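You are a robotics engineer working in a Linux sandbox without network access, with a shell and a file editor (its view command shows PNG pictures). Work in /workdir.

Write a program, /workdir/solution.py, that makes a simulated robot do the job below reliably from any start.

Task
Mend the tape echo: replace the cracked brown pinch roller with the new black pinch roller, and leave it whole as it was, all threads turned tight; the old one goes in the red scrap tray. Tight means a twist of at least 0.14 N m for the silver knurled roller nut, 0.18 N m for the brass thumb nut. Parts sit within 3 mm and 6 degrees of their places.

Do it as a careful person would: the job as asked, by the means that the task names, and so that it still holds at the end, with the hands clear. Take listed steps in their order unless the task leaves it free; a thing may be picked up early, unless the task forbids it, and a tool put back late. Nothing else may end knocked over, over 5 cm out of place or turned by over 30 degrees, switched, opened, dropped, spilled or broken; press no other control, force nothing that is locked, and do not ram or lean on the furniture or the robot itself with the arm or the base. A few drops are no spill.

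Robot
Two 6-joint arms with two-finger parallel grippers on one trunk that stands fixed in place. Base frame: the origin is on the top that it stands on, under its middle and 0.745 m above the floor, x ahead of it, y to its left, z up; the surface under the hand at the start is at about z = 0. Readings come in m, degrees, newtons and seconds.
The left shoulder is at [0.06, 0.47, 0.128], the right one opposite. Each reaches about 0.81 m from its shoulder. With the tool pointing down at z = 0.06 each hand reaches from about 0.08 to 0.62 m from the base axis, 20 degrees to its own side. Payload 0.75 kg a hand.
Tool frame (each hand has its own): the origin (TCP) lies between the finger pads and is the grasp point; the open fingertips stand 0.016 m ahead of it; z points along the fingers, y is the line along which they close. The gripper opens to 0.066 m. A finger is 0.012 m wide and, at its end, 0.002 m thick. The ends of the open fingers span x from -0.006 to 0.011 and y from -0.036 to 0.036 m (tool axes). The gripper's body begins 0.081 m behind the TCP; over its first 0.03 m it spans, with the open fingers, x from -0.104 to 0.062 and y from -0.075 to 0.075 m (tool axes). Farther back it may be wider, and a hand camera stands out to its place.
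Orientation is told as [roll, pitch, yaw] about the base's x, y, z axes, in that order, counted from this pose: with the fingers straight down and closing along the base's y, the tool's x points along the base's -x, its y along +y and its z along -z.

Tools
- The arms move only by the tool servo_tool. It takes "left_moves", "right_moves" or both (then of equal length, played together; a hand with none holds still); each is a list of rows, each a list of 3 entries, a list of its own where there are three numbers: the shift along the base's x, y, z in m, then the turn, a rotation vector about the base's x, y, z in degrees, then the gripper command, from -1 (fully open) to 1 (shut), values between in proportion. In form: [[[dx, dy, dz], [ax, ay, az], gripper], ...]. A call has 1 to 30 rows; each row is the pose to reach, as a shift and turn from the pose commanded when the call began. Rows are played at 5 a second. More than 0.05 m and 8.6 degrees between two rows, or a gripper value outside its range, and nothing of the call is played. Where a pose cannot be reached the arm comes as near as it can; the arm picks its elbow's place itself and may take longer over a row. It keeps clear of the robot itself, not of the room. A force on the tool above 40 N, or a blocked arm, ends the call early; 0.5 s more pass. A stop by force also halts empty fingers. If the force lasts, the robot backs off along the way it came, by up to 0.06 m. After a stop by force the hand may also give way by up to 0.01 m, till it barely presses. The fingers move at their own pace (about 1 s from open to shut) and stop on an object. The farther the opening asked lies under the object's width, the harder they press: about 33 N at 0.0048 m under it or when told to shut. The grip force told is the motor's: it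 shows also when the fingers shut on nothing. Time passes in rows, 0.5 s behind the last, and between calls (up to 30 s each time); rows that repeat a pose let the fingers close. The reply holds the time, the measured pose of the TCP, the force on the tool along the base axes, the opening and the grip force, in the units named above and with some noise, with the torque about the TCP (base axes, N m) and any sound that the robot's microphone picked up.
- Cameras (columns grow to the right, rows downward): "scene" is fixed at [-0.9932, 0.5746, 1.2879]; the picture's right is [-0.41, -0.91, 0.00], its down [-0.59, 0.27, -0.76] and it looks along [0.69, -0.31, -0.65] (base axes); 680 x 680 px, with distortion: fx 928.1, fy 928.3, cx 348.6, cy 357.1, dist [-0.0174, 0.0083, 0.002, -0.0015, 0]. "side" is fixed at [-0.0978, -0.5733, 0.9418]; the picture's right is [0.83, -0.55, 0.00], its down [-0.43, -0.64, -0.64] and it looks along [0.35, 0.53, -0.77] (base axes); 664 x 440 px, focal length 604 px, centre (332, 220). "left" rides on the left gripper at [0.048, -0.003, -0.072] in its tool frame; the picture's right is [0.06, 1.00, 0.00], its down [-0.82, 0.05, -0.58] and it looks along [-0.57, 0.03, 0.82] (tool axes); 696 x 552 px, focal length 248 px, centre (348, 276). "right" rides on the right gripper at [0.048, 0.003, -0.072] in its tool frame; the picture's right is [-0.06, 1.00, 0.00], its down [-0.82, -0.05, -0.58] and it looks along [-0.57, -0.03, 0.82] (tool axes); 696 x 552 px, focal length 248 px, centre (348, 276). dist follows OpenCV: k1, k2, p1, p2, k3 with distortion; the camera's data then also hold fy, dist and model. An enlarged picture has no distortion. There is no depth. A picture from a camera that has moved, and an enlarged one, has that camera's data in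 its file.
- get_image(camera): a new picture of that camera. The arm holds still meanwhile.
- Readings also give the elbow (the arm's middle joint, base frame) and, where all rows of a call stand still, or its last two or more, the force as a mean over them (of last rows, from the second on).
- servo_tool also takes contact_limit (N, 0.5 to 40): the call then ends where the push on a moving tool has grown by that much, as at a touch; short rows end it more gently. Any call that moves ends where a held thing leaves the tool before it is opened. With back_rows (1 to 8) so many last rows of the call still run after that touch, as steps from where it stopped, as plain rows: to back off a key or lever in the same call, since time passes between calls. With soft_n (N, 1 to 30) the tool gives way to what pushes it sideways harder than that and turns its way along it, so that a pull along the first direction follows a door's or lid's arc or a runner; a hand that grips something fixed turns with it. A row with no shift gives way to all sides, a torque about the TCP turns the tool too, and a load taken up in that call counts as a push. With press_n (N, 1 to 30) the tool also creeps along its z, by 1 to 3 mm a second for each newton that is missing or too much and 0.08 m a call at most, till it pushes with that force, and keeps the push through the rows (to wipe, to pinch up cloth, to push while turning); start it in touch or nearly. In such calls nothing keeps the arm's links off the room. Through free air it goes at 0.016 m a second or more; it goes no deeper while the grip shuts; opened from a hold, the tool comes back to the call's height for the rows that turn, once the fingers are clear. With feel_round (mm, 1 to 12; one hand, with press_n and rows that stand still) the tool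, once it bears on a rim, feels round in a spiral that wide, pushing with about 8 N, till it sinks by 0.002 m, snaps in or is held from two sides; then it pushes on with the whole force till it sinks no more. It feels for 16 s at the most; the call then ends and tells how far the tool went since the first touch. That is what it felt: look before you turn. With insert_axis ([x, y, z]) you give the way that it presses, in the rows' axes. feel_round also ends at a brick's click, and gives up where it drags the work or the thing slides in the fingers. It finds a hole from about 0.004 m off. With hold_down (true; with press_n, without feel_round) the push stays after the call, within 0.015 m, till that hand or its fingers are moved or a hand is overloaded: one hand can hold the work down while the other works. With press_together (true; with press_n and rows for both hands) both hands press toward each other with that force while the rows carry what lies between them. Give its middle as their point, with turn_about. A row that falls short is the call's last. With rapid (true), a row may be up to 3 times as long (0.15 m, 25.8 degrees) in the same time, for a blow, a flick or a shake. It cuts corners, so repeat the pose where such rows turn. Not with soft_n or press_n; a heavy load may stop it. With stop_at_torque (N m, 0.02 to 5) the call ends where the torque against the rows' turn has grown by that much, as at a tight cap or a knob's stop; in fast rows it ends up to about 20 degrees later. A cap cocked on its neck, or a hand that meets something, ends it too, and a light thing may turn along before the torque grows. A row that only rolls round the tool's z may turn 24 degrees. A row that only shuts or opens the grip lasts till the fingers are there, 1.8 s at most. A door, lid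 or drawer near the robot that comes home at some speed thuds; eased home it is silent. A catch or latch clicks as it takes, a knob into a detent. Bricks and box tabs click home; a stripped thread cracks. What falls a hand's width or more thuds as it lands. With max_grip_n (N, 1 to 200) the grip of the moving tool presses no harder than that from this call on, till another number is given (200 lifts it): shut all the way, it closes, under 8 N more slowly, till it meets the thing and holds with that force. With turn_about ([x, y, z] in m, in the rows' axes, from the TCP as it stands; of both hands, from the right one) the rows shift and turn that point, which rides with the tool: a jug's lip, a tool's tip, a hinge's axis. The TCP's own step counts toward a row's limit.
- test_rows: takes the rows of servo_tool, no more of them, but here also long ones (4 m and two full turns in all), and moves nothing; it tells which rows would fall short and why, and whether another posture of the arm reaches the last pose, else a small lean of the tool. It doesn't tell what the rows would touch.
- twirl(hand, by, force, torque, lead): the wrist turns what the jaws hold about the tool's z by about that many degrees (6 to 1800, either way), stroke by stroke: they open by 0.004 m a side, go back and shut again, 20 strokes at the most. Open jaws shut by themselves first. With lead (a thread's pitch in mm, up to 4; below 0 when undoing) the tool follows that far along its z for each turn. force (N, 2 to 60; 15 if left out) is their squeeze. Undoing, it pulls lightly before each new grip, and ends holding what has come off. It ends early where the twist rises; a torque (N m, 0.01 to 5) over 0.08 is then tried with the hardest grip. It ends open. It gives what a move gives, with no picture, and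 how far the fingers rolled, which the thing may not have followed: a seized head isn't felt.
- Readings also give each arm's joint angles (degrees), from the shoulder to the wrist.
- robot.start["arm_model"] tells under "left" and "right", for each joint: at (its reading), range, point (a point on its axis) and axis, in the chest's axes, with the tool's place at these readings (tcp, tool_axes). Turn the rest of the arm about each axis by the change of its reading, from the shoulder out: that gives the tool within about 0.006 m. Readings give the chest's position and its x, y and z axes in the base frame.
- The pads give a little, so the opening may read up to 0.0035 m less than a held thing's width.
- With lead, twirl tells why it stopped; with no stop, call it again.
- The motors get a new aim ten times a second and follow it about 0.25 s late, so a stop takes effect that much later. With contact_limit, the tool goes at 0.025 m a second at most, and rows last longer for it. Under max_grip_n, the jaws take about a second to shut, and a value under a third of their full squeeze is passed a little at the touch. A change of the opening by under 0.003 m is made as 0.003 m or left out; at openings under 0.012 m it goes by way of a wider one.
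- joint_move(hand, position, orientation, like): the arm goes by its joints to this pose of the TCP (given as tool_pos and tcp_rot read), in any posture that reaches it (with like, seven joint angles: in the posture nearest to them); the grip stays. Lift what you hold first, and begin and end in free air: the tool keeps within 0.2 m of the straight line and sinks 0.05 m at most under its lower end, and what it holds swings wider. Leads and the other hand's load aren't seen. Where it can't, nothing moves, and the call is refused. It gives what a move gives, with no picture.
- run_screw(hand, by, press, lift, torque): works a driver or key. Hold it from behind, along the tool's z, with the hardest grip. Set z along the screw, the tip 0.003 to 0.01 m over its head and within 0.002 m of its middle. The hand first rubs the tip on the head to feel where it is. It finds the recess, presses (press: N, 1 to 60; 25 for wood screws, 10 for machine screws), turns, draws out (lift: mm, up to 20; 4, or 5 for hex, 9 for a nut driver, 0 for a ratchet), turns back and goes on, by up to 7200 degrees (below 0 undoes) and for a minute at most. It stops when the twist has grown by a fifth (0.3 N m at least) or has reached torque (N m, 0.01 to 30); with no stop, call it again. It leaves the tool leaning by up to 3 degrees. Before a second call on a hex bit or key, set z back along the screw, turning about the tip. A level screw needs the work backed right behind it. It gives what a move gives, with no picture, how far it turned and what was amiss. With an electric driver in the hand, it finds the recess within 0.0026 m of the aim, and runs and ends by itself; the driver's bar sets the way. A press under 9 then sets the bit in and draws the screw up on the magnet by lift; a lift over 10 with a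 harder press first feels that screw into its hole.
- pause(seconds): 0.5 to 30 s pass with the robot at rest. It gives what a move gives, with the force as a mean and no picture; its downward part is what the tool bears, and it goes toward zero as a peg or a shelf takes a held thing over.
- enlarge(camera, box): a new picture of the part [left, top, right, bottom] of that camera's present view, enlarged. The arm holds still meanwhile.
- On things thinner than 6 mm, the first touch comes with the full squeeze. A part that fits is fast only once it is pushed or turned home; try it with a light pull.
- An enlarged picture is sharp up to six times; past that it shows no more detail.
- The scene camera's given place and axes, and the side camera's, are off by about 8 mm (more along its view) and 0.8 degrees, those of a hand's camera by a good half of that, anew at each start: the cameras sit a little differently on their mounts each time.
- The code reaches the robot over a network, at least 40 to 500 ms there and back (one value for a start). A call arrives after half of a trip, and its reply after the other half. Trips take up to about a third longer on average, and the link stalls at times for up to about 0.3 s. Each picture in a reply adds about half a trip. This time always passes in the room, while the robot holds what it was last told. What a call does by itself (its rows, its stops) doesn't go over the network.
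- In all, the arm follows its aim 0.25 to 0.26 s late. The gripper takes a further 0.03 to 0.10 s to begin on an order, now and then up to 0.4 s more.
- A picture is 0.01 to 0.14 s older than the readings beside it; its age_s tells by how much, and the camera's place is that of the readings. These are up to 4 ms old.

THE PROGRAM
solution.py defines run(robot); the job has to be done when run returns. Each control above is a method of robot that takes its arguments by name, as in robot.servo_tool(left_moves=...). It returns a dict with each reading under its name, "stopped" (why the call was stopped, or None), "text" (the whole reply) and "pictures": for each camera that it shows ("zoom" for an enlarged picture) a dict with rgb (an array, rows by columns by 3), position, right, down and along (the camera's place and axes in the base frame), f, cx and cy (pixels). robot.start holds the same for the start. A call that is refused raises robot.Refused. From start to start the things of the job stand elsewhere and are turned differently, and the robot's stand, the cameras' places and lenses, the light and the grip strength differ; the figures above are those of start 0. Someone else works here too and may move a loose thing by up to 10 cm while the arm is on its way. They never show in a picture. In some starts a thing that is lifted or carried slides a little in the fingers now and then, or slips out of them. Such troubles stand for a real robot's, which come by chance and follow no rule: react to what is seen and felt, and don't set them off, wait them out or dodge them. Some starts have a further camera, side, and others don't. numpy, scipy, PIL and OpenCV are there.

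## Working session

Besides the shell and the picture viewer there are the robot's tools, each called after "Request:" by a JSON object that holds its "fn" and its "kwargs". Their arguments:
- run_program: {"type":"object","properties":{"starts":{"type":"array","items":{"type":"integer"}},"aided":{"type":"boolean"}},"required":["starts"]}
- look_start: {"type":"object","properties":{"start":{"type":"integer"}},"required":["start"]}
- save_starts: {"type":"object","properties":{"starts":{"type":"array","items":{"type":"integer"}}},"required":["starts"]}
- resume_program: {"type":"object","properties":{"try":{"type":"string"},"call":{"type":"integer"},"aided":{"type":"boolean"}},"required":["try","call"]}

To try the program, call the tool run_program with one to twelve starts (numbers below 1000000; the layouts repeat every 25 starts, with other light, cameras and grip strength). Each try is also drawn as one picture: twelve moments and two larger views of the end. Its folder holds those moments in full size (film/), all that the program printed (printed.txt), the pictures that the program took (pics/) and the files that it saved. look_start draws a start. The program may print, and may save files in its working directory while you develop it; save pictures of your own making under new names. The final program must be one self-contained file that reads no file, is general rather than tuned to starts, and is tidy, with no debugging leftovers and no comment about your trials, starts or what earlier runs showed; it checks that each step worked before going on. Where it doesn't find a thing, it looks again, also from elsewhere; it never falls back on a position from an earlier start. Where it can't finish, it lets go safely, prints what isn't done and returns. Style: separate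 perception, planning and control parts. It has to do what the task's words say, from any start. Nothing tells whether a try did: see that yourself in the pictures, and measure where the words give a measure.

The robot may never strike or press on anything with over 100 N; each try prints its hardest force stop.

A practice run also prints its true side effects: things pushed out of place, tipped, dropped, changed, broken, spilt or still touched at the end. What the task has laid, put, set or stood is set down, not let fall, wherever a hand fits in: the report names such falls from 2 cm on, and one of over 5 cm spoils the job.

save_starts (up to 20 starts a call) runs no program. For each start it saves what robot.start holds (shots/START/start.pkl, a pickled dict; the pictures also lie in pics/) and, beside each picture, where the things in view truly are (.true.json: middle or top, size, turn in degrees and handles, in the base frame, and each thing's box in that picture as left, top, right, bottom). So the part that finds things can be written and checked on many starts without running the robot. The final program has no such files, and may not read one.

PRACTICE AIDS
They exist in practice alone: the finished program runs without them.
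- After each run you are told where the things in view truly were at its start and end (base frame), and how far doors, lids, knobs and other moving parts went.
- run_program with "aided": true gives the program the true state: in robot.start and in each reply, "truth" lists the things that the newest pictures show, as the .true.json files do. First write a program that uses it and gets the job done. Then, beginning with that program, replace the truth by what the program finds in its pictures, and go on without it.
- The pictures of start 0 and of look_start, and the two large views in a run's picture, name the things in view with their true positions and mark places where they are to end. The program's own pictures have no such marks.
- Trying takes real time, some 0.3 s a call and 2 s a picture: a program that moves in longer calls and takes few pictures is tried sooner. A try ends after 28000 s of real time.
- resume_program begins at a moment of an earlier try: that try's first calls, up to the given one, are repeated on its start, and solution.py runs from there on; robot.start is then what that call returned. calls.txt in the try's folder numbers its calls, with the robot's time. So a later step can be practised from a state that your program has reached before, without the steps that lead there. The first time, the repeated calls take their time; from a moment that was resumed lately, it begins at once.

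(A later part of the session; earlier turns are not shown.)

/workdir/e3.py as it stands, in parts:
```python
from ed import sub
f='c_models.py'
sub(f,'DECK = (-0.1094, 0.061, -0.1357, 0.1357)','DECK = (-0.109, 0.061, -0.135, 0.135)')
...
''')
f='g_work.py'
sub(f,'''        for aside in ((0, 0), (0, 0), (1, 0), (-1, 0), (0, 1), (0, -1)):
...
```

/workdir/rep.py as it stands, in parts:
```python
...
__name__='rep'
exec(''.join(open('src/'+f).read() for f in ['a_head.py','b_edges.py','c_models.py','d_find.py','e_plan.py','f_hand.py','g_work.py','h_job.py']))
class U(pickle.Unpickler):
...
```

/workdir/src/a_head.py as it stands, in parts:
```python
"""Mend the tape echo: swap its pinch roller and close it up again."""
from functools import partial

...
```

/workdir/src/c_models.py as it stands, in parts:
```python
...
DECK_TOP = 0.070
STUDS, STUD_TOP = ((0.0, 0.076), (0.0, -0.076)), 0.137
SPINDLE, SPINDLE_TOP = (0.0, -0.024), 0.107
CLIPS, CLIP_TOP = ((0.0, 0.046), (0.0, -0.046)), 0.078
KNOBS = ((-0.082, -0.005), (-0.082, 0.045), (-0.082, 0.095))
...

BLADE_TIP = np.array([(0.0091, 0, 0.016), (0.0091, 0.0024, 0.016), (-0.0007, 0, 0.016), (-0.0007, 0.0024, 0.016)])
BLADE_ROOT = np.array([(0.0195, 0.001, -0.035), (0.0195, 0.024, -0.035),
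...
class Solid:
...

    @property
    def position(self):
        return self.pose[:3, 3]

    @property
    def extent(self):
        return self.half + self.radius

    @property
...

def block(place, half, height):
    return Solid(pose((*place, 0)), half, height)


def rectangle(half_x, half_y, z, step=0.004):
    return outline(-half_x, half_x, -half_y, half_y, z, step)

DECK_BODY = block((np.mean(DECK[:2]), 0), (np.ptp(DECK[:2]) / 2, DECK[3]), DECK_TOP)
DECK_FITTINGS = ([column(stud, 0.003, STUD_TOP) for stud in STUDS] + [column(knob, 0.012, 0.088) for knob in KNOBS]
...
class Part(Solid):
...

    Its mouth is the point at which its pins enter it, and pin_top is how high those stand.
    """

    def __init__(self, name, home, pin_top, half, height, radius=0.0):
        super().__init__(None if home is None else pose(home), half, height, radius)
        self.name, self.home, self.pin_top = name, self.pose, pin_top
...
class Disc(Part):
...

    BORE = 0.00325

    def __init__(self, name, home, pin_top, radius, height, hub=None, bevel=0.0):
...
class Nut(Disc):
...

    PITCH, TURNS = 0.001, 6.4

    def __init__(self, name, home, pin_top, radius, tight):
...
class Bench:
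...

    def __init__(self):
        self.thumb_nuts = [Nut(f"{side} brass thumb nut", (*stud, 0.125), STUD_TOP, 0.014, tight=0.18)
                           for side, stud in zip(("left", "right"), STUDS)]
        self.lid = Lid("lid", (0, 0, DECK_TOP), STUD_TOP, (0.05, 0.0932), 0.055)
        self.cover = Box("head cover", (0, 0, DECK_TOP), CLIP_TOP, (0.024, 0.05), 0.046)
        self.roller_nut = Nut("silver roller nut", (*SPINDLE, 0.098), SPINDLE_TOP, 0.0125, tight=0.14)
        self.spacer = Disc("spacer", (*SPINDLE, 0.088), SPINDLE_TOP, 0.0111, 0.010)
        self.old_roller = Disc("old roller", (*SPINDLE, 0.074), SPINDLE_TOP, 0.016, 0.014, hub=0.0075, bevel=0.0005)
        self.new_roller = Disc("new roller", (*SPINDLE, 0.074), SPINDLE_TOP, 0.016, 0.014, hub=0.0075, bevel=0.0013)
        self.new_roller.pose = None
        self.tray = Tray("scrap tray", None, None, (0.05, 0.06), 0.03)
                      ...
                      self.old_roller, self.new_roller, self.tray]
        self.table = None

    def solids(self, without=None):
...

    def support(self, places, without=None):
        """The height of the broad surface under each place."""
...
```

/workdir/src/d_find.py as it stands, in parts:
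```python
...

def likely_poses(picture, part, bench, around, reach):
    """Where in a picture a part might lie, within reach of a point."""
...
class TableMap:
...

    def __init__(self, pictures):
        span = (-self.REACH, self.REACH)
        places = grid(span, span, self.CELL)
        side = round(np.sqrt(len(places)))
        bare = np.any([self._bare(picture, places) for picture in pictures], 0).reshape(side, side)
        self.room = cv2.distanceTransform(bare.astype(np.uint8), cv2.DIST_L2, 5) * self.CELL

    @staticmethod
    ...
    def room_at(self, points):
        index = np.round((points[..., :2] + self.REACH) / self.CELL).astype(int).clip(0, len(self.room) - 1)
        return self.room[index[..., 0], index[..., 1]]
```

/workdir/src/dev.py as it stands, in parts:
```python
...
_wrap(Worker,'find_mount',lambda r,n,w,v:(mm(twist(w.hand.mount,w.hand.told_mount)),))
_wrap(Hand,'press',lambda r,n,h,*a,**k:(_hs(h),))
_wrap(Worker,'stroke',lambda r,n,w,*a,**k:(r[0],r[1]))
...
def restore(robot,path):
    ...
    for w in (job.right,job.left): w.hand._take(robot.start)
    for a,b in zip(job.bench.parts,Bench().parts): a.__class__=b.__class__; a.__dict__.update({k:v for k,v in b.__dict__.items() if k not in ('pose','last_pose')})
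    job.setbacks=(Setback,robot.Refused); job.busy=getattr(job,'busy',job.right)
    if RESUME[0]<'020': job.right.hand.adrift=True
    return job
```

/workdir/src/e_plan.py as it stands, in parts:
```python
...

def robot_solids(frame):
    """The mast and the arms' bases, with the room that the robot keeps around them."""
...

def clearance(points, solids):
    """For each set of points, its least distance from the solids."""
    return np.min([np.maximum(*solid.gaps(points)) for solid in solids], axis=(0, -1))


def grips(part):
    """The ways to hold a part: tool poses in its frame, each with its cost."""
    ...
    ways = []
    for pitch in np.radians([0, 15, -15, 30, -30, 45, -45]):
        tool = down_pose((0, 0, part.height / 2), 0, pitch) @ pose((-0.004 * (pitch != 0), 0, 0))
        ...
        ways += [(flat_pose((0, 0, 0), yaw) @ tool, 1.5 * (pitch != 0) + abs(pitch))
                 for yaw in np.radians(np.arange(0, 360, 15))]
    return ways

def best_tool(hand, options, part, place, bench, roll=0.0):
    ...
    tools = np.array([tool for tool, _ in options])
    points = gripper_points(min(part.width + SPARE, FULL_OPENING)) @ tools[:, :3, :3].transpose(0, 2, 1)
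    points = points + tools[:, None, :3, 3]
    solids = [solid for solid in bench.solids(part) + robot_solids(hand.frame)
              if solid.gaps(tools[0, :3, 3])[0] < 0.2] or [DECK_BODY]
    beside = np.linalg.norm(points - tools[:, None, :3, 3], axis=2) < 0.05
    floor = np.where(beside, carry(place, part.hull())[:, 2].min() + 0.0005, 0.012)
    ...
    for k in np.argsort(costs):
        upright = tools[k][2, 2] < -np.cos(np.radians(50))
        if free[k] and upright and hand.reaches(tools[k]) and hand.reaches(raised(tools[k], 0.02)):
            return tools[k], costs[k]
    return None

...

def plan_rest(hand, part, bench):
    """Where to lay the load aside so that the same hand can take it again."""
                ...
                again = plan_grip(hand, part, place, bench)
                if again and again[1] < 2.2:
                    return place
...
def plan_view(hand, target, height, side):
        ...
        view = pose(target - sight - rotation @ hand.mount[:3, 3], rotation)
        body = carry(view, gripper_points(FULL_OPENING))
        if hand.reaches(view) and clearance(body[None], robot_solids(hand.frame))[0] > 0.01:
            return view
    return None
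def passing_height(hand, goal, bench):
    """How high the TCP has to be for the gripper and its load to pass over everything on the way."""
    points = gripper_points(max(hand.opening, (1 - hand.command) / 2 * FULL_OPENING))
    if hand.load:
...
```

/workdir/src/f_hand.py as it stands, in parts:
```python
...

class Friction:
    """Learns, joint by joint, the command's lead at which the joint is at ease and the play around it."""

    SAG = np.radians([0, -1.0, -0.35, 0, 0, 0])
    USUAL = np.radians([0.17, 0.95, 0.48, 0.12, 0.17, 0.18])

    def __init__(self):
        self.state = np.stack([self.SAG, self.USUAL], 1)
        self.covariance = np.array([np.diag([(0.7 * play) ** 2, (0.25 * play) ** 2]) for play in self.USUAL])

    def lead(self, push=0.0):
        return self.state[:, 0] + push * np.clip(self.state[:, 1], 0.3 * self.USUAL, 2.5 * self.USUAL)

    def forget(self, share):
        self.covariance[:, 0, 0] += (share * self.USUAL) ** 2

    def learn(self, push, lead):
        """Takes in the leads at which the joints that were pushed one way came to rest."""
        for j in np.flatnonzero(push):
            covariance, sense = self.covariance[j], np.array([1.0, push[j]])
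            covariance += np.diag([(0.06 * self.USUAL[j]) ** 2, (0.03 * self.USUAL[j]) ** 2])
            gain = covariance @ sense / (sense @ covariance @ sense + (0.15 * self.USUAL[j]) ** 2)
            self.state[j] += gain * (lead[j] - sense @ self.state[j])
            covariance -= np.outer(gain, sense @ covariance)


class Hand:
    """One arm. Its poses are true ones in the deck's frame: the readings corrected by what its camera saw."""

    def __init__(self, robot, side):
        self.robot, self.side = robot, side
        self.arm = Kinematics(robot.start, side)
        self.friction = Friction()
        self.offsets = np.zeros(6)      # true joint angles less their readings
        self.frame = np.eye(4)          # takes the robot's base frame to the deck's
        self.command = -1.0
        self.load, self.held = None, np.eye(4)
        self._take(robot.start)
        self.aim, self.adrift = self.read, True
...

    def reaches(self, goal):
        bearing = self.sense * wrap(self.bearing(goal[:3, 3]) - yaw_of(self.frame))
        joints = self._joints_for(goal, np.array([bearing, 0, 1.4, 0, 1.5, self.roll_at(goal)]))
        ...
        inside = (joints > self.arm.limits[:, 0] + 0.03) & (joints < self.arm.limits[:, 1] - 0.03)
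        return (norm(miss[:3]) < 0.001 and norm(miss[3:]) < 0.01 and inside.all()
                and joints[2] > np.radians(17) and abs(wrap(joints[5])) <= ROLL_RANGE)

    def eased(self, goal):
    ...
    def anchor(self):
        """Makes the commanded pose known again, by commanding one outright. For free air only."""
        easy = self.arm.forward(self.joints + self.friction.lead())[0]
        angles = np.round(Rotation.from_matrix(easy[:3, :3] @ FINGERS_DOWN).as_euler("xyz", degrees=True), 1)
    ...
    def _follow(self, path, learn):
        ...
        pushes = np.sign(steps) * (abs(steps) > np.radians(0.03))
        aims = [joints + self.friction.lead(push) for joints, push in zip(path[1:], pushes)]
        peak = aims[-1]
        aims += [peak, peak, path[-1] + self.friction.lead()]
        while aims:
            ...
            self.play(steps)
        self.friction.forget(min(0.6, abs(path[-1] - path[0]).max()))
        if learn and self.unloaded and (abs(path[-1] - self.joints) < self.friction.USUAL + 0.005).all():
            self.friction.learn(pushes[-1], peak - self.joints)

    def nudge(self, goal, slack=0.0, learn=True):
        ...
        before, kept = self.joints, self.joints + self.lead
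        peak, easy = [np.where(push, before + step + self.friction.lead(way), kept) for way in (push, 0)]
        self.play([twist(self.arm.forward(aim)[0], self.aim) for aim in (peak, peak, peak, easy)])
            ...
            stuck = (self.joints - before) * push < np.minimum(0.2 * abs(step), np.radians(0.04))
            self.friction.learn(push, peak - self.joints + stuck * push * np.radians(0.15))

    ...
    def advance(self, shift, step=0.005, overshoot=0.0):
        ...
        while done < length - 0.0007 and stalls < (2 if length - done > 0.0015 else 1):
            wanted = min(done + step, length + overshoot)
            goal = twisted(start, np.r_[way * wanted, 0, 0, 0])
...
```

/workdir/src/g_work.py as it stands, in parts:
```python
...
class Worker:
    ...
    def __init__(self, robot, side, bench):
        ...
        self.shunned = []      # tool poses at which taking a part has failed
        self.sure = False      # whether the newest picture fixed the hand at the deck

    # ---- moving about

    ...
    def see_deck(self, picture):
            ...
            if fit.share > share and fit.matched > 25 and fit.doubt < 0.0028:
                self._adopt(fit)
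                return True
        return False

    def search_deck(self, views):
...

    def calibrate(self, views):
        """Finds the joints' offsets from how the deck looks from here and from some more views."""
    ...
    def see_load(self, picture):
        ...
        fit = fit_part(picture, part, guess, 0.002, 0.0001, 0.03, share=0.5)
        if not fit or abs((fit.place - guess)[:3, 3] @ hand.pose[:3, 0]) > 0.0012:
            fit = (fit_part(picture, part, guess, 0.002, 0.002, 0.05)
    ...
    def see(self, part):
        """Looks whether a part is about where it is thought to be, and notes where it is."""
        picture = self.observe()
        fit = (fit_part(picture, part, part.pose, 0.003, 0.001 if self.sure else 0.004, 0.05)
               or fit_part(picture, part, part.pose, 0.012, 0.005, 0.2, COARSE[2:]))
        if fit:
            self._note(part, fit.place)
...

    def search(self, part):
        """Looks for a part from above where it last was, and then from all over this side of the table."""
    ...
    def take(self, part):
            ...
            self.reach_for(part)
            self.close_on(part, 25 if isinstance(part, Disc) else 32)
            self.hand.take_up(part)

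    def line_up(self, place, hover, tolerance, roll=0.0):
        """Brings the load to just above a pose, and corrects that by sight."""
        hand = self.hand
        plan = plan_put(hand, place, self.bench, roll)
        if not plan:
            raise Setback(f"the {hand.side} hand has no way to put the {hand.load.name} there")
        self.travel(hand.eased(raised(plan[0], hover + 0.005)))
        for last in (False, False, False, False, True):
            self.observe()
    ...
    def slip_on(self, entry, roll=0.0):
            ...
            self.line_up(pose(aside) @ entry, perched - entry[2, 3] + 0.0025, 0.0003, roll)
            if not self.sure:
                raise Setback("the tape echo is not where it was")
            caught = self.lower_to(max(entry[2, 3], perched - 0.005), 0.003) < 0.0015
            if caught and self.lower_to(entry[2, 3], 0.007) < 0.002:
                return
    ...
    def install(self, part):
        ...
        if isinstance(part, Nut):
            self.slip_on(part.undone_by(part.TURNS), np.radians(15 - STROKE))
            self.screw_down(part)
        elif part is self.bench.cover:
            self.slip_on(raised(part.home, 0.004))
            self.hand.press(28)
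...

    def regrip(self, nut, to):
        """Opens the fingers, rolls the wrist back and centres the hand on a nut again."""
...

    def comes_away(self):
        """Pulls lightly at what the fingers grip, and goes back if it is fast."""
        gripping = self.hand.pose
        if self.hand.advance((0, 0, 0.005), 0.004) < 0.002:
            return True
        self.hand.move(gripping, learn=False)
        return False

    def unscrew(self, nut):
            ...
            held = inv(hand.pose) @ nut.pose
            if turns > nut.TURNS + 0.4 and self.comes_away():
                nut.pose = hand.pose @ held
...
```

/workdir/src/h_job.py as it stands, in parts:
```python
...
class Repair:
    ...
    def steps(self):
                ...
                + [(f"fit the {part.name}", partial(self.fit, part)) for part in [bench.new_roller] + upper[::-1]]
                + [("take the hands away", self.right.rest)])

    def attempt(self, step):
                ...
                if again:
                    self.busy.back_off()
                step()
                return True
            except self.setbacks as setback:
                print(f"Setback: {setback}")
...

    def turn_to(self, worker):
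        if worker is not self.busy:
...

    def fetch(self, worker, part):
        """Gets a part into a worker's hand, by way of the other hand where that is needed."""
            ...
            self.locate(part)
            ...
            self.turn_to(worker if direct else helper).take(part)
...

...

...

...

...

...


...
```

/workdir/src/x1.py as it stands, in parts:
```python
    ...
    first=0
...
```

```bash
cd /workdir && cp -r src old/src_022 && cat > e1.py <<'E'
from ed import sub
import re
# ---- friction by posture
s=open('src/f_hand.py').read()
a=s.index('class Friction:'); b=s.index('class Hand:')
s=s[:a]+'''class Friction:
    """Learns, joint by joint, the command's lead at which the joint is at ease (its sag) and the play around that.

    Both grow with the lever by which the arm's weight bears on the joint.
    """

    SAG = np.radians([0, -1.13, -0.37, 0, 0, 0])
    PLAY = np.radians([0.17, 1.01, 0.44, 0.12, 0.19, 0.18])
    LEVER = np.array([0, 0.4, 0.28, 0, 0, 0])
    GROWTH = np.radians([(0, 0), (-3.35, 1.65), (-2, 1), (0, 0), (0, 0), (0, 0)])

    def __init__(self, arm):
        self.arm = arm
        self.state = np.stack([self.SAG, self.PLAY], 1)
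        self.covariance = np.array([np.diag([(0.4 * play) ** 2, (0.25 * play) ** 2]) for play in self.PLAY])

    def _at(self, joints):
        return self.state + self.GROWTH * (abs(self.arm.forward(joints)[1][2]) - self.LEVER)[:, None]

    def lead(self, joints, push=0.0):
        sag, play = self._at(joints).T
        return sag + push * np.clip(play, 0.3 * self.PLAY, 2.5 * self.PLAY)

    def forget(self, share):
        self.covariance[:, 0, 0] += (share * self.PLAY) ** 2

    def learn(self, joints, push, lead):
        """Takes in the leads at which the joints that were pushed one way came to rest."""
        expected = self._at(joints)
        for j in np.flatnonzero(push):
            covariance, sense = self.covariance[j], np.array([1.0, push[j]])
            covariance += np.diag([(0.06 * self.PLAY[j]) ** 2, (0.03 * self.PLAY[j]) ** 2])
            gain = covariance @ sense / (sense @ covariance @ sense + (0.15 * self.PLAY[j]) ** 2)
            self.state[j] += gain * (lead[j] - sense @ expected[j])
            covariance -= np.outer(gain, sense @ covariance)


'''+s[b:]
open('src/f_hand.py','w').write(s)
f='f_hand.py'
sub(f,'self.friction = Friction()','self.friction = Friction(self.arm)')
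sub(f,'easy = self.arm.forward(self.joints + self.friction.lead())[0]','easy = self.arm.forward(self.joints + self.friction.lead(self.joints))[0]')
sub(f,'joints + self.friction.lead(push) for','joints + self.friction.lead(joints, push) for')
sub(f,'path[-1] + self.friction.lead()]','path[-1] + self.friction.lead(path[-1])]')
sub(f,'self.friction.forget(min(0.6, abs(path[-1] - path[0]).max()))','self.friction.forget(min(0.3, 0.5 * abs(path[-1] - path[0]).max()))')
sub(f,'self.friction.USUAL + 0.005','self.friction.PLAY + 0.005')
sub(f,'self.friction.learn(pushes[-1], peak','self.friction.learn(self.joints, pushes[-1], peak')
sub(f,'self.friction.lead(way), kept)','self.friction.lead(before, way), kept)')
sub(f,'self.friction.learn(push, peak','self.friction.learn(before, push, peak')
# ---- keep-out of the robot
sub(f,'''    def reaches(self, goal):
''','''    @property
    def span(self):
        """The wider of the fingers' opening and the opening that they are about to take."""
        return max(self.opening, (1 - self.command) / 2 * FULL_OPENING)

    def reaches(self, goal, opening=None):
        """Whether the arm can take a pose, within its joints' ranges and clear of the robot's body."""
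''')
sub(f,'''        return (norm(miss[:3]) < 0.001 and norm(miss[3:]) < 0.01 and inside.all()
                and joints[2] > np.radians(17) and abs(wrap(joints[5])) <= ROLL_RANGE)
''','''        gripper = carry(self.arm.forward(joints + self.friction.lead(joints))[0], gripper_points(opening or self.span))
        return (norm(miss[:3]) < 0.001 and norm(miss[3:]) < 0.01 and inside.all() and joints[2] > np.radians(17)
                and abs(wrap(joints[5])) <= ROLL_RANGE and clearance(gripper, ROBOT_BODY) > 0)
''')
sub(f,'wanted = min(done + step, length + overshoot)','wanted = min(done + step, length + overshoot) + 0.002 * stalls')
f='c_models.py'
sub(f,'''def rectangle(half_x''','''def clearance(points, solids):
    """For each set of points, its least distance from the solids."""
    return np.min([np.maximum(*solid.gaps(points)) for solid in solids], axis=(0, -1))


def rectangle(half_x''')
sub(f,'''def block(place, half, height):
    return Solid(pose((*place, 0)), half, height)
''','''def block(place, half, height, radius=0.0):
    return Solid(pose((*place, 0)), half, height, radius)
''')
sub(f,'''DECK_BODY = block(''','''# The mast and the arms' bases in the base frame, with the room that the robot keeps around them.
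ROBOT_BODY = ([column((0, 0), 0.06, 0.11), column((0, 0), 0.047, 0.7)]
              + [block((0.06, y), (0.054, 0.039), 0.078, 0.056) for y in (-0.47, 0.47)]
              + [column((0.06, y), 0.05, 0.3) for y in (-0.47, 0.47)])

DECK_BODY = block(''')
# ---- disc shapes
sub(f,'STUD_TOP, 0.014, tight=0.18)','STUD_TOP, 0.01385, tight=0.18)')
sub(f,'SPINDLE_TOP, 0.0125, tight=0.14)','SPINDLE_TOP, 0.0123, tight=0.14)')
sub(f,'SPINDLE_TOP, 0.0111, 0.010)','SPINDLE_TOP, 0.0109, 0.010)')
sub(f,'''        self.old_roller = Disc("old roller", (*SPINDLE, 0.074), SPINDLE_TOP, 0.016, 0.014, hub=0.0075, bevel=0.0005)
        self.new_roller = Disc("new roller", (*SPINDLE, 0.074), SPINDLE_TOP, 0.016, 0.014, hub=0.0075, bevel=0.0013)
''','''        self.old_roller, self.new_roller = [
            Disc(f"{age} roller", (*SPINDLE, 0.074), SPINDLE_TOP, 0.016, 0.014, hub=0.0075, bevel=0.0013)
            for age in ("old", "new")]
''')
sub(f,'(0.0, -0.046)), 0.078','(0.0, -0.046)), 0.077')
sub(f,'''    Its mouth is the point at which its pins enter it, and pin_top is how high those stand.
    """
''','''    Its mouth is the point at which its pins enter it, and pin_top is how high those stand.
    """

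    SQUEEZE = 32
''')
sub(f,'    BORE = 0.00325\n','    BORE, SQUEEZE = 0.00325, 25\n')
sub(f,'    PITCH, TURNS = 0.001, 6.4\n','    PITCH, TURNS, SQUEEZE = 0.001, 6.4, 32\n')
sub(f,'''    def support(self, places''','''    def supposing(self, part, place):
        """The bench as it would be with a part laid at a place."""
        bench, laid = copy(self), copy(part)
        laid.pose = place
        bench.parts = [laid if other is part else other for other in self.parts]
        return bench

    def support(self, places''')
sub('a_head.py','from functools import partial','from copy import copy\nfrom functools import partial')
f='e_plan.py'
s=open('src/'+f).read()
a=s.index('def robot_solids'); b=s.index('def grips')
open('src/'+f,'w').write(s[:a]+s[b:])
sub(f,'''    points = gripper_points(min(part.width + SPARE, FULL_OPENING)) @ tools[:, :3, :3].transpose(0, 2, 1)
    points = points + tools[:, None, :3, 3]
    solids = [solid for solid in bench.solids(part) + robot_solids(hand.frame)
              if solid.gaps(tools[0, :3, 3])[0] < 0.2] or [DECK_BODY]
''','''    opening = min(part.width + SPARE, FULL_OPENING)
    points = gripper_points(opening) @ tools[:, :3, :3].transpose(0, 2, 1) + tools[:, None, :3, 3]
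    solids = [solid for solid in bench.solids(part) if solid.gaps(tools[0, :3, 3])[0] < 0.2] or [DECK_BODY]
''')
sub(f,'''        upright = tools[k][2, 2] < -np.cos(np.radians(50))
        if free[k] and upright and hand.reaches(tools[k]) and hand.reaches(raised(tools[k], 0.02)):
            return tools[k], costs[k]
''','''        tool = tools[k]
        if free[k] and tool[2, 2] < -np.cos(np.radians(50)):
            approach = np.vstack([points[k] - back * tool[:3, 2] for back in (0.015, 0.03, 0.05)])
            if clearance(approach, solids) > 0 and all(hand.reaches(raised(tool, up), opening) for up in (0, 0.02)):
                return tool, costs[k]
''')
sub(f,'''        body = carry(view, gripper_points(FULL_OPENING))
        if hand.reaches(view) and clearance(body[None], robot_solids(hand.frame))[0] > 0.01:
''','''        if hand.reaches(view):
''')
sub(f,'gripper_points(max(hand.opening, (1 - hand.command) / 2 * FULL_OPENING))','gripper_points(hand.span)')
sub(f,'''def plan_rest(hand''','''def hinders(hand, part, place, bench):
    """Whether a part laid at a place would make the new roller harder to take."""
    roller = bench.new_roller
    if part is roller or roller.pose is None or roller.on_pins:
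        return False
    before, after = [plan_grip(hand, roller, roller.pose, state) for state in (bench, bench.supposing(part, place))]
    return bool(before) and (not after or after[1] > before[1] + 0.3)


def plan_rest(hand''')
sub(f,'if again and again[1] < 2.2:','if again and again[1] < 2.2 and not hinders(hand, part, place, bench):')
f='g_work.py'
sub(f,'self.close_on(part, 25 if isinstance(part, Disc) else 32)','self.close_on(part, part.SQUEEZE)')
sub(f,'0.003) < 0.0015\n','0.003) < 0.003\n')
sub(f,'self.slip_on(raised(part.home, 0.004))','self.slip_on(raised(part.home, 0.0025))')
sub(f,'''    def comes_away(self):''','''    def comes_away(self, pull=0.004):''')
sub(f,'self.hand.advance((0, 0, 0.005), 0.004) < 0.002','self.hand.advance((0, 0, 0.005), pull, pull - 0.004) < 0.002')
sub(f,'''            if turns > nut.TURNS + 0.4 and self.comes_away():''','''            spare = turns - nut.TURNS - 0.4
            if spare > 0 and self.comes_away(min(0.004 + 0.0015 * spare, 0.009)):''')
E
python e1.py; cat t49.py
```

```text
from rep import *
for run in ('runs/021_start4','runs/021_start3'):
  for k in (3,10):
    _,job=ck(run,k); h=job.right.hand; b=job.bench; p=b.new_roller
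    print(run,k,np.round(carry(inv(h.frame),p.position)*1000),'lean %.0f'%np.degrees(lean_of(p.pose)),np.round(inv(h.frame)[:3,:3]@p.pose[:3,2],2))
    tools=np.array([p.pose@g for g,c in grips(p)])
    pts=gripper_points(p.width+SPARE)@tools[:,:3,:3].transpose(0,2,1)+tools[:,None,:3,3]
    beside=np.linalg.norm(pts-tools[:,None,:3,3],axis=2)<.05
    floor=np.where(beside,carry(p.pose,p.hull())[:,2].min()+.0005,.012)
    a=(pts[...,2]>floor).all(1); up=tools[:,2,2]<-np.cos(np.radians(50))
    rob=clearance(pts,robot_solids(h.frame))>.0005; oth=clearance(pts,b.solids(p))>.0005
    re=np.array([h.reaches(t) and h.reaches(raised(t,.02)) for t in tools])
    print(' floor',a.sum(),'up',up.sum(),'robot',rob.sum(),'others',oth.sum(),'reach',re.sum(),'| all but others',(a&up&rob&re).sum(),'all but floor',(oth&up&rob&re).sum(),'all but robot',(oth&up&a&re).sum(),'all but reach',(oth&up&a&rob).sum())
    for s in b.solids(p):
        c=clearance(pts[a&up&rob&re],[s]) if (a&up&rob&re).any() else []
        if len(c) and c.min()<.001: print('   blocked by',getattr(s,'name',s),np.round(c*1000))
```

```bash
cd /workdir && ./tr.sh 021_start3 726 742 'see_load' | cut -c1-130; for s in 3 9 14 18; do grep -A1 -E "stroke" runs/021_start$s/trace.txt | grep -c nudge; grep -E "advance . of 5.0" runs/021_start$s/trace.txt | awk '{printf "%s:%s/%s%s%s ",$1,$8,$15,$16,$17}'; echo; done
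```

```text
726 1241s   nudge [-0.3 -1.4 -0.4 -0.5 1.2 0.0] r (-0.4 -75.0 158.5 y-135 l1.3) F[2, 1, -1] Mz0.03 w27.0 g22
727 1242s   nudge [0.6 0.9 -0.6 0.1 1.1 -0.0] r (-1.2 -77.1 158.7 y-135 l1.1) F[1, 0, 0] Mz-0.04 w27.0 g22
727 1242s   settle 5 [0.6 0.9 -0.6 0.1 1.1 -0.0]
728 1242s   fit_in right brass thumb nut [0.0 -0.0 -0.0 0.0 0.3 -0.0] m53 s0.82 d0.1
728 1242s   fit_in deck [0.2 0.0 0.5 -0.2 0.2 -0.1] m95 s0.74 d0.3
728 1242s   line_up 28 load (-0.7 -76.9 139.6 y-134 l1.3)
729 1244s   nudge [-0.4 -0.4 -0.7 0.4 -0.2 0.0] r (-0.9 -76.6 155.9 y-134 l1.1) F[1, 0, -2] Mz-0.01 w27.0 g22
730 1246s   nudge [0.8 0.1 -1.5 0.7 -0.7 0.0] r (-2.0 -77.0 154.5 y-134 l0.9) F[0, -1, 0] Mz0.00 w27.0 g23
731 1247s   nudge [0.8 -0.5 -1.6 0.9 -0.5 0.0] r (-2.0 -76.3 153.0 y-134 l1.1) F[0, 0, -1] Mz0.01 w27.0 g22
732 1249s   nudge [0.6 -0.2 -0.3 1.5 -0.7 0.0] r (-1.8 -76.5 150.4 y-134 l1.6) F[-1, 0, -1] Mz0.01 w27.0 g22
732 1249s   advance 4 of 7.6 left -0.2 r (-1.8 -76.5 150.4 y-134 l1.6) F[-1, 0, -1] Mz0.01 w27.0 g22
732 1249s   lower_to 132.0: load (-1.4 -76.7 131.8 y-134 l1.6)
732 1249s   advance 0 of 0.4 left 0.4 r (-1.8 -76.5 150.4 y-134 l1.6) F[-1, 0, -1] Mz0.01 w27.0 g22
732 1249s   lower_to 131.4: load (-1.4 -76.7 131.8 y-134 l1.6)
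732 1249s  >screw_down right brass thumb nut
733 1252s   roll q6 164.2 lead 0.8 r (-1.6 -76.1 150.5 y-97 l1.5) F[0, 3, 1] Mz0.04 w27.0 g23
733 1252s   stroke 0.897 False
734 1254s   nudge [-1.0 0.1 -1.2 -1.0 0.5 0.9] r (-0.8 -76.5 155.6 y-98 l1.0) F[0, 0, -1] Mz0.02 w27.0 g22
734 1254s   advance 1 of 5.0 left -0.2 r (-0.8 -76.5 155.6 y-98 l1.0) F[0, 0, -1] Mz0.02 w27.0 g22
734 1254s  PRINT Setback: the right brass thumb nut does not take the thread
736 1257s  travel 1 (-0.7 -76.2 195.9 y-98 l1.1) miss 1.9
737 1257s  fit_in right brass thumb nut [0.5 -0.0 -0.1 0.1 2.6 0.0] m57 s0.88 d0.1
737 1257s  fit_in deck [-1.3 -0.3 -0.9 0.0 -0.6 0.6] m101 s0.99 d0.4
737 1257s  >slip_on (0.0 -76.0 131.4 y-0 l0.0)
740 1271s   travel 3 (0.2 -75.9 166.2 y-135 l0.0) miss 1.0
741 1271s   fit_in right brass thumb nut [-0.6 0.1 -0.0 0.2 0.5 0.0] m55 s0.85 d0.1
741 1271s   fit_in deck [-1.2 0.0 0.6 0.1 -0.4 0.1] m112 s0.82 d0.3
9
103:4.5/F[2,2,1] 112:4.6/F[1,1,0] 124:0.9/F[0,1,-1] 179:0.6/F[0,0,-1] 294:-0.0/F[0,2,-1] 516:4.9/F[4,4,-7] 734:-0.2/F[0,0,-1] 750:4.9/F[2,2,-4] 832:5.0/F[1,3,-5] 
7
90:4.6/F[1,3,-1] 99:0.4/F[1,1,-1] 157:0.6/F[0,0,-1] 279:1.6/F[0,-1,-2] 466:5.0/F[0,1,-6] 653:5.0/F[1,3,-3] 745:5.0/F[2,4,0] 
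15
92:2.7/F[3,3,0] 104:2.4/F[1,4,0] 116:0.6/F[0,3,0] 183:-0.9/F[2,1,-1] 311:3.8/F[1,2,0] 321:3.9/F[3,2,0] 331:3.8/F[1,1,-1] 343:3.0/F[2,2,2] 352:4.3/F[0,0,0] 363:2.4/F[1,2,0] 372:2.7/F[0,0,-1] 393:1.4/F[2,1,0] 601:4.9/F[3,2,-5] 880:5.0/F[4,2,-7] 997:5.0/F[1,0,-2] 
7
86:4.3/F[1,1,0] 97:1.2/F[0,0,-2] 161:0.9/F[1,-1,-1] 276:0.2/F[1,0,-1] 507:4.9/F[2,1,-11] 853:5.1/F[2,3,-5] 976:5.1/F[-1,2,-4] 
```

```bash
cd /workdir && cat > t58.py <<'E'
from rep import *
import re
ims=[]
for run in ('runs/021_start3','runs/021_start9','runs/021_start14','runs/021_start18'):
    job=ck(run,15)[1]; w=job.right; b=job.bench
    n=int([l for l in open(run+'/trace.txt') if '_note lid' in l][-1].split()[0])
    pic=picture_at(run,n,w.hand)
    print(run,'lid',np.round(b.lid.position*1e3,1),'%.2f'%np.degrees(yaw_of(b.lid.pose)))
    w.see_deck(pic)
    for r in (.0019,.0021,.0023):
      o=[]
      for s in STUDS:
        f=fit_in(pic,lambda eye:ring((0,0,0),r,20),pose((*s,STUD_TOP)),[.0012,.0012,1e-4,1e-4,1e-4,1e-4],(0,0,0),(1.4,1.4,1,1,.7,.7))
        o.append('%s s%.2f'%(np.round(f.state[:2]*1e3,2),f.share))
        if r==.0021: ims.append(crop(pic,np.array((*s,.134)),15,6,carry(f.place,ring((0,0,0),r,12)[:,:3])))
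      print('  ',r,*o)
cv2.imwrite('v.png',np.hstack(ims))
E
python t58.py
```

```text
runs/021_start3 lid [ 0.1  0.9 70. ] -0.11
   0.0019 [-0.88  0.21] s1.00 [-1.03 -0.57] s1.00
   0.0021 [-0.86  0.21] s1.00 [-0.98 -0.55] s1.00
   0.0023 [-0.49  0.05] s0.60 [-0.71 -0.27] s0.60
runs/021_start9 lid [ 0.1 -0.1 70. ] 0.15
   0.0019 [-1.4   1.14] s1.00 [-0.81  0.37] s1.00
   0.0021 [-1.38  1.13] s1.00 [-0.85  0.36] s1.00
   0.0023 [-1.08  0.91] s0.65 [-0.41  0.46] s0.65
runs/021_start14 lid [ 0.3 -0.3 70. ] 0.00
   0.0019 [-0.46 -1.45] s1.00 [-1.47 -2.08] s1.00
   0.0021 [-0.46 -1.43] s1.00 [-1.32 -2.  ] s1.00
   0.0023 [-0.41 -1.04] s0.65 [-1.07 -1.76] s0.60
runs/021_start18 lid [-1.9 -0.4 70. ] -0.14
   0.0019 [-1.75 -1.28] s1.00 [-2.84 -1.95] s1.00
   0.0021 [-1.71 -1.27] s1.00 [-2.64 -1.87] s1.00
   0.0023 [-1.36 -1.16] s0.70 [-2.34 -1.7 ] s0.60
```

View /workdir/v.png

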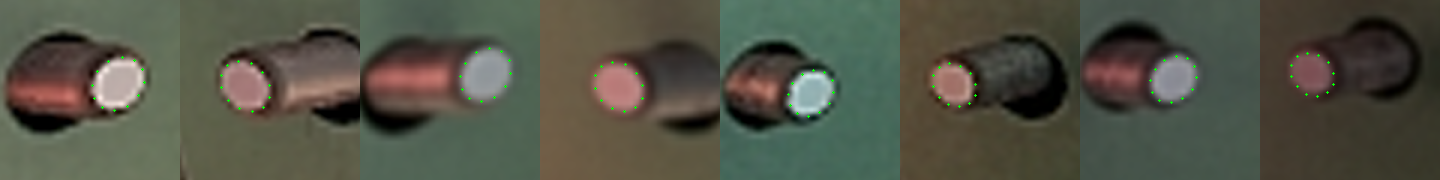

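```bash
cd /workdir && cat > e2.py <<'E'
from ed import sub
f='c_models.py'
sub(f,'(0.0, -0.076)), 0.137','(0.0, -0.076)), 0.1375')
sub(f,'''BLADE_TIP = ''','''def pin_edges(eye):
    """The flat tip of a stud or of the spindle."""
    return ring((0, 0, 0), 0.002, 20)


BLADE_TIP = ''')
sub(f,'        self.table = None\n','        self.table = TableMap()\n')
sub(f,'''    def support(self, places''','''    def follow_deck(self, shift):
        """Carries what lies on the table over into the frame of a deck that has been moved."""
        for thing in self.parts + [self.table]:
            if thing.pose is not None and thing.pose[2, 3] < DECK_TOP / 2:
                thing.pose = shift @ thing.pose

    def support(self, places''')
f='d_find.py'
sub(f,'''    def __init__(self, pictures):
        span = (-self.REACH, self.REACH)
        places = grid(span, span, self.CELL)
        side = round(np.sqrt(len(places)))
        bare = np.any([self._bare(picture, places) for picture in pictures], 0).reshape(side, side)
        self.room = cv2.distanceTransform(bare.astype(np.uint8), cv2.DIST_L2, 5) * self.CELL
''','''    def __init__(self):
        side = round(2 * self.REACH / self.CELL) + 1
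        self.pose, self.room = np.eye(4), np.zeros((side, side))

    def add(self, picture):
        span = (-self.REACH, self.REACH)
        bare = self._bare(picture, carry(self.pose, grid(span, span, self.CELL))).reshape(self.room.shape)
        self.room = cv2.distanceTransform((bare | (self.room > 0)).astype(np.uint8), cv2.DIST_L2, 5) * self.CELL
''')
sub(f,'''        index = np.round((points[..., :2] + self.REACH) / self.CELL).astype(int).clip(0, len(self.room) - 1)
''','''        cells = (carry(inv(self.pose), points)[..., :2] + self.REACH) / self.CELL
        index = np.round(cells).astype(int).clip(0, len(self.room) - 1)
''')
sub(f,'''def likely_poses(''','''def find_pin(picture, part):
    """Where the tip of a part's pin is seen, or None."""
    guess = at_height(part.home, part.pin_top)
    fit = fit_in(picture, pin_edges, guess, [0.0012, 0.0012] + [1e-4] * 4, (0, 0, 0), (1.4, 1.4, 1, 1, 0.7, 0.7))
    return fit.place[:3, 3] if fit.matched >= 17 and norm(fit.state[:2]) < 0.004 else None


def likely_poses(''')
f='g_work.py'
sub(f,'''        self.sure = False      # whether the newest picture fixed the hand at the deck
''','''        self.sure = False      # whether the newest picture fixed the hand at the deck
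        self.astray = False    # whether the deck has to be searched for anew
''')
sub(f,'''    def calibrate(self, views):''','''    def insist_on_deck(self):
        if not self.sure:
            self.astray = True
            raise Setback("the tape echo is not where it was")

    def calibrate(self, views):''')
sub(f,'''                self._adopt(fit)
                return
''','''                self._adopt(fit)
                self.astray = False
                return
''')
sub(f,'''        if not fit or abs((fit.place - guess)[:3, 3] @ hand.pose[:3, 0]) > 0.0012:''','''        if not fit or abs(guess[:3, :3] @ fit.state[:3] @ hand.pose[:3, 0]) > 0.0012:''')
sub(f,'''        picture = self.observe()
        fit = (fit_part(picture, part, part.pose, 0.003''','''        picture = self.observe()
        if part.on_pins:
            self.insist_on_deck()
        fit = (fit_part(picture, part, part.pose, 0.003''')
sub(f,'''            if not self.sure:
                raise Setback("the tape echo is not where it was")
            caught''','''            self.insist_on_deck()
            if isinstance(part, Nut) and not self.holds_square:
                raise Setback(f"the {part.name} has tipped in the fingers")
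            caught''')
sub(f,'''    def search(self, part):''','''    def survey(self, part, count):
        """Maps the bare table from the first lookouts, and finds a part on it."""
        for place in LOOKOUTS[self.hand.side][:count]:
            self.travel(self.lookout(place))
            picture = self.hand.look()
            self.bench.table.add(picture)
            if part.pose is None:
                self.spot(part, picture, self.hand.position)

    def search(self, part):''')
sub(f,'''    def line_up(self, place, hover, tolerance, roll=0.0):
        """Brings the load to just above a pose, and corrects that by sight."""
        hand = self.hand
        plan = plan_put(hand, place, self.bench, roll)
        if not plan:
            raise Setback(f"the {hand.side} hand has no way to put the {hand.load.name} there")
        self.travel(hand.eased(raised(plan[0], hover + 0.005)))
''','''    def _tool_over(self, place, height, roll):
        """The pose of the tool that holds the load so high above a pose."""
        plan = plan_put(self.hand, place, self.bench, roll)
        if not plan:
            raise Setback(f"the {self.hand.side} hand has no way to put the {self.hand.load.name} there")
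        return raised(plan[0], height)

    def line_up(self, place, hover, tolerance, roll=0.0):
        """Brings the load to just above a pose, and corrects that by sight."""
        hand = self.hand
        self.travel(hand.eased(self._tool_over(place, hover + 0.005, roll)))
''')
sub(f,'''            self.slip_on(part.undone_by(part.TURNS), np.radians(15 - STROKE))
''','''            self.sight_pin(part, np.radians(15 - STROKE))
            self.slip_on(part.undone_by(part.TURNS), np.radians(15 - STROKE))
''')
sub(f,'''    def regrip(self, nut, to):''','''    def sight_pin(self, nut, roll):
        """Looks past the held nut at its pin, from nearly where it will be lowered, and notes where that stands."""
        self.travel(self.hand.eased(self._tool_over(nut.home, 0.024, roll) @ pose((-0.02, 0, 0))))
        tip = find_pin(self.observe(), nut)
        if self.sure and tip is not None:
            nut.home = at_height(pose(tip), nut.home[2, 3])

    def regrip(self, nut, to):''')
sub(f,'''        gripping = self.hand.pose
        if self.hand.advance((0, 0, 0.005), pull, pull - 0.004) < 0.002:
            return True
        self.hand.move(gripping, learn=False)
        return False
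''','''        hand, gripping = self.hand, self.hand.pose
        for _ in range(2):
            hand.nudge(raised(hand.pose, pull), learn=False)
            if hand.position[2] > gripping[2, 3] + 0.003:
                return True
        hand.move(gripping, learn=False)
        return False
''')
f='h_job.py'
sub(f,'''                    self.busy.back_off()
''','''                    self.busy.back_off()
                if self.busy.astray:
                    self.regain_deck()
''')
sub(f,'''    def turn_to(self, worker):''','''    def fitter(self, part):
        """The hand that takes a part off its pins and puts it on: the right one, but for a nut far to the left."""
        left, right = (norm(part.home[:3, 3] - worker.hand.shoulder) for worker in (self.left, self.right))
        return self.left if part in self.bench.thumb_nuts and left < right - 0.03 else self.right

    def turn_to(self, worker):''')
sub(f,'''    def fetch(self, worker, part):''','''    def regain_deck(self):
        """Searches for the deck after it was not seen where it stood."""
        worker, idle, before = self.busy, self.other(self.busy).hand, self.busy.hand.frame
        worker.search_deck(worker.views_of((0, 0, DECK_TOP), 0.26))
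        shift = at_height(levelled(worker.hand.frame @ inv(before)), 0)
        if norm(shift[:3, 3]) > 0.015 or abs(yaw_of(shift)) > 0.06:
            idle.frame = shift @ idle.frame
            self.bench.follow_deck(shift)

    def fetch(self, worker, part):''')
sub(f,'direct = worker is self.right if part.on_pins else worker.can_take(part) or not helper.can_take(part)',
'''if part.on_pins:
                direct = worker is self.fitter(part)
            else:
                direct = worker.can_take(part) or not helper.can_take(part)''')
s=open('src/'+f).read()
a=s.index('    def survey_right'); b=s.index('    def survey_left')
s=s[:a]+'''    def survey_right(self):
        self.turn_to(self.right).survey(self.bench.new_roller, 3)
        self.locate(self.bench.new_roller)

'''+s[b:]
a=s.index('    def fit(self'); b=s.index('\n\ndef run(')
s=s[:a]+'''    def fit(self, part):
        worker = self.fitter(part)
        self.fetch(worker, part)
        if isinstance(part, Disc):
            worker.travel(raised(worker.hand.pose, 0.02))
            worker.observe()
            if not worker.holds_square:
                self.set_aside(part)
                self.fetch(worker, part)
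        worker.install(part)

    def finish(self):
        self.busy.rest()
'''+s[b:]
open('src/'+f,'w').write(s)
sub(f,'''        self.locate(self.bench.tray)
''','''        left.survey(self.bench.tray, 2)
        self.locate(self.bench.tray)
''')
sub(f,'''        self.fetch(self.right, part)
        self.right.lay_aside()
''','''        self.fetch(self.fitter(part), part)
        self.busy.lay_aside()
''')
sub(f,'self.right.rest)])','self.finish)])')
sub(f,'''        self.turn_to(self.right).survey(self.bench.new_roller, 3)
        self.locate(self.bench.new_roller)
''','''        right, roller = self.turn_to(self.right), self.bench.new_roller
        right.survey(roller, 3)
        if roller.pose is None and not right.search(roller):
            raise Setback("the new roller is not in sight")
''')
sub('dev.py',"_wrap(Hand,'press'","_wrap(Worker,'comes_away',lambda r,n,w,*a:(r,_hs(w.hand)))\n_wrap(Worker,'sight_pin',lambda r,n,w,p,*a:(_pp(p.home),))\n_wrap(Hand,'press'")
sub('dev.py',"k not in ('pose','last_pose')","k not in ('pose','last_pose','home')")
sub('dev.py',"    if RESUME[0]<'020': job.right.hand.adrift=True\n","")
sub('x1.py',"+(2 if RESUME[0]<'020' else 0)","")
E
python e2.py; cat > t49.py <<'E'
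from rep import *
def fresh(run,k):
    job=ck(run,k)[1]
    for w in (job.right,job.left): w.hand.friction=Friction(w.hand.arm); w.astray=False
    job.bench.table.pose=np.eye(4)
    return job
if 'count' in sys.argv:
 for run in ('runs/021_start4','runs/021_start3','runs/021_start18','runs/021_start14'):
    job=fresh(run,3); h=job.right.hand; b=job.bench; p=b.new_roller
    base=carry(inv(h.frame),p.position); o=[]
    u=(h.shoulder-p.position)*[1,1,0]; u/=norm(u)
    for d in (0,.005,.01,.015,.02):
        P=pose(u*d)@p.pose
        n=sum(bool(best_tool(h,[(P@g,c)],p,P,b)) for g,c in grips(p)); t=time.time(); g=plan_grip(h,p,P,b)
        o.append('%d%s'%(n,' (c%.1f l%.0f %.1fs)'%(g[1],np.degrees(lean_of(g[0])),time.time()-t) if g else ''))
    print(run,'d %.3f lean %.0f'%(norm((base-[.06,-.47,0])[:2]),np.degrees(lean_of(p.pose))),o)
    for part in (b.lid,b.cover):
        h.load=part; h.held=inv(grips(part)[0][0]); part.pose=None; t=time.time(); r=plan_rest(h,part,b); part.pose=r; h.load=None
        print('   ',part.name,None if r is None else np.round(carry(inv(h.frame),r[:3,3]),3),'%.1fs'%(time.time()-t),'roller', (plan_grip(h,p,p.pose,b) or [0,-1])[1])
E
python t49.py count
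```

```text
runs/021_start4 d 0.136 lean 34 ['3 (c2.7 l22 0.1s)', '3 (c2.7 l22 0.1s)', '0', '0', '0']
    lid [ 0.359 -0.489  0.001] 0.6s roller 2.7312334574633788
    head cover [ 0.15  -0.269  0.   ] 0.3s roller 2.7312334574633788
runs/021_start3 d 0.142 lean 33 ['7 (c2.4 l13 0.1s)', '4 (c2.6 l13 0.1s)', '2 (c2.6 l13 0.1s)', '2 (c2.6 l13 0.1s)', '0']
    lid [ 0.321 -0.585 -0.   ] 0.5s roller 2.4038452896148677
    head cover [ 0.107 -0.095 -0.001] 0.3s roller 2.4038452896148677
runs/021_start18 d 0.143 lean 0 ['13 (c0.0 l0 0.0s)', '7 (c2.2 l15 0.1s)', '5 (c2.2 l15 0.1s)', '0', '0']
    lid [ 0.374 -0.081  0.001] 0.3s roller 0.04095946395120445
    head cover [ 0.361 -0.355  0.001] 0.2s roller 0.04095946395120445
runs/021_start14 d 0.162 lean 0 ['30 (c0.0 l0 0.0s)', '26 (c0.0 l0 0.0s)', '23 (c0.0 l0 0.0s)', '18 (c0.0 l0 0.0s)', '12 (c0.1 l0 0.0s)']
    lid [ 0.1   -0.216 -0.002] 0.4s roller 0.020363002582748726
    head cover [ 0.394 -0.385  0.001] 0.2s roller 0.020363002582748726
```

```bash
cd /workdir && python - <<'E'
from ed import sub
f='e_plan.py'
sub(f,'np.radians([0, 15, -15, 30, -30, 45, -45]):','np.radians(np.arange(-48, 49, 12)):')
sub(f,'for yaw in np.radians(np.arange(0, 360, 15))]\n    return ways','for yaw in np.radians(np.arange(0, 360, 10))]\n    return ways')
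E
python t49.py count | grep runs; ./build.sh dev.py res.py x1.py; python -m pyflakes solution.py 2>/dev/null | head; python -c "import solution"
```

```text
runs/021_start4 d 0.136 lean 34 ['11 (c2.6 l22 0.1s)', '6 (c2.9 l24 0.1s)', '1 (c3.0 l29 0.2s)', '1 (c3.0 l29 0.2s)', '0']
runs/021_start3 d 0.142 lean 33 ['12 (c2.3 l6 0.2s)', '11 (c2.4 l11 0.2s)', '6 (c2.4 l11 0.2s)', '3 (c2.7 l16 0.2s)', '0']
runs/021_start18 d 0.143 lean 0 ['24 (c0.1 l0 0.0s)', '19 (c2.0 l12 0.1s)', '11 (c2.0 l12 0.1s)', '1 (c2.1 l12 0.1s)', '0']
runs/021_start14 d 0.162 lean 0 ['61 (c0.0 l0 0.0s)', '50 (c0.0 l0 0.0s)', '42 (c0.0 l0 0.0s)', '35 (c0.0 l0 0.0s)', '25 (c0.1 l0 0.0s)']
```

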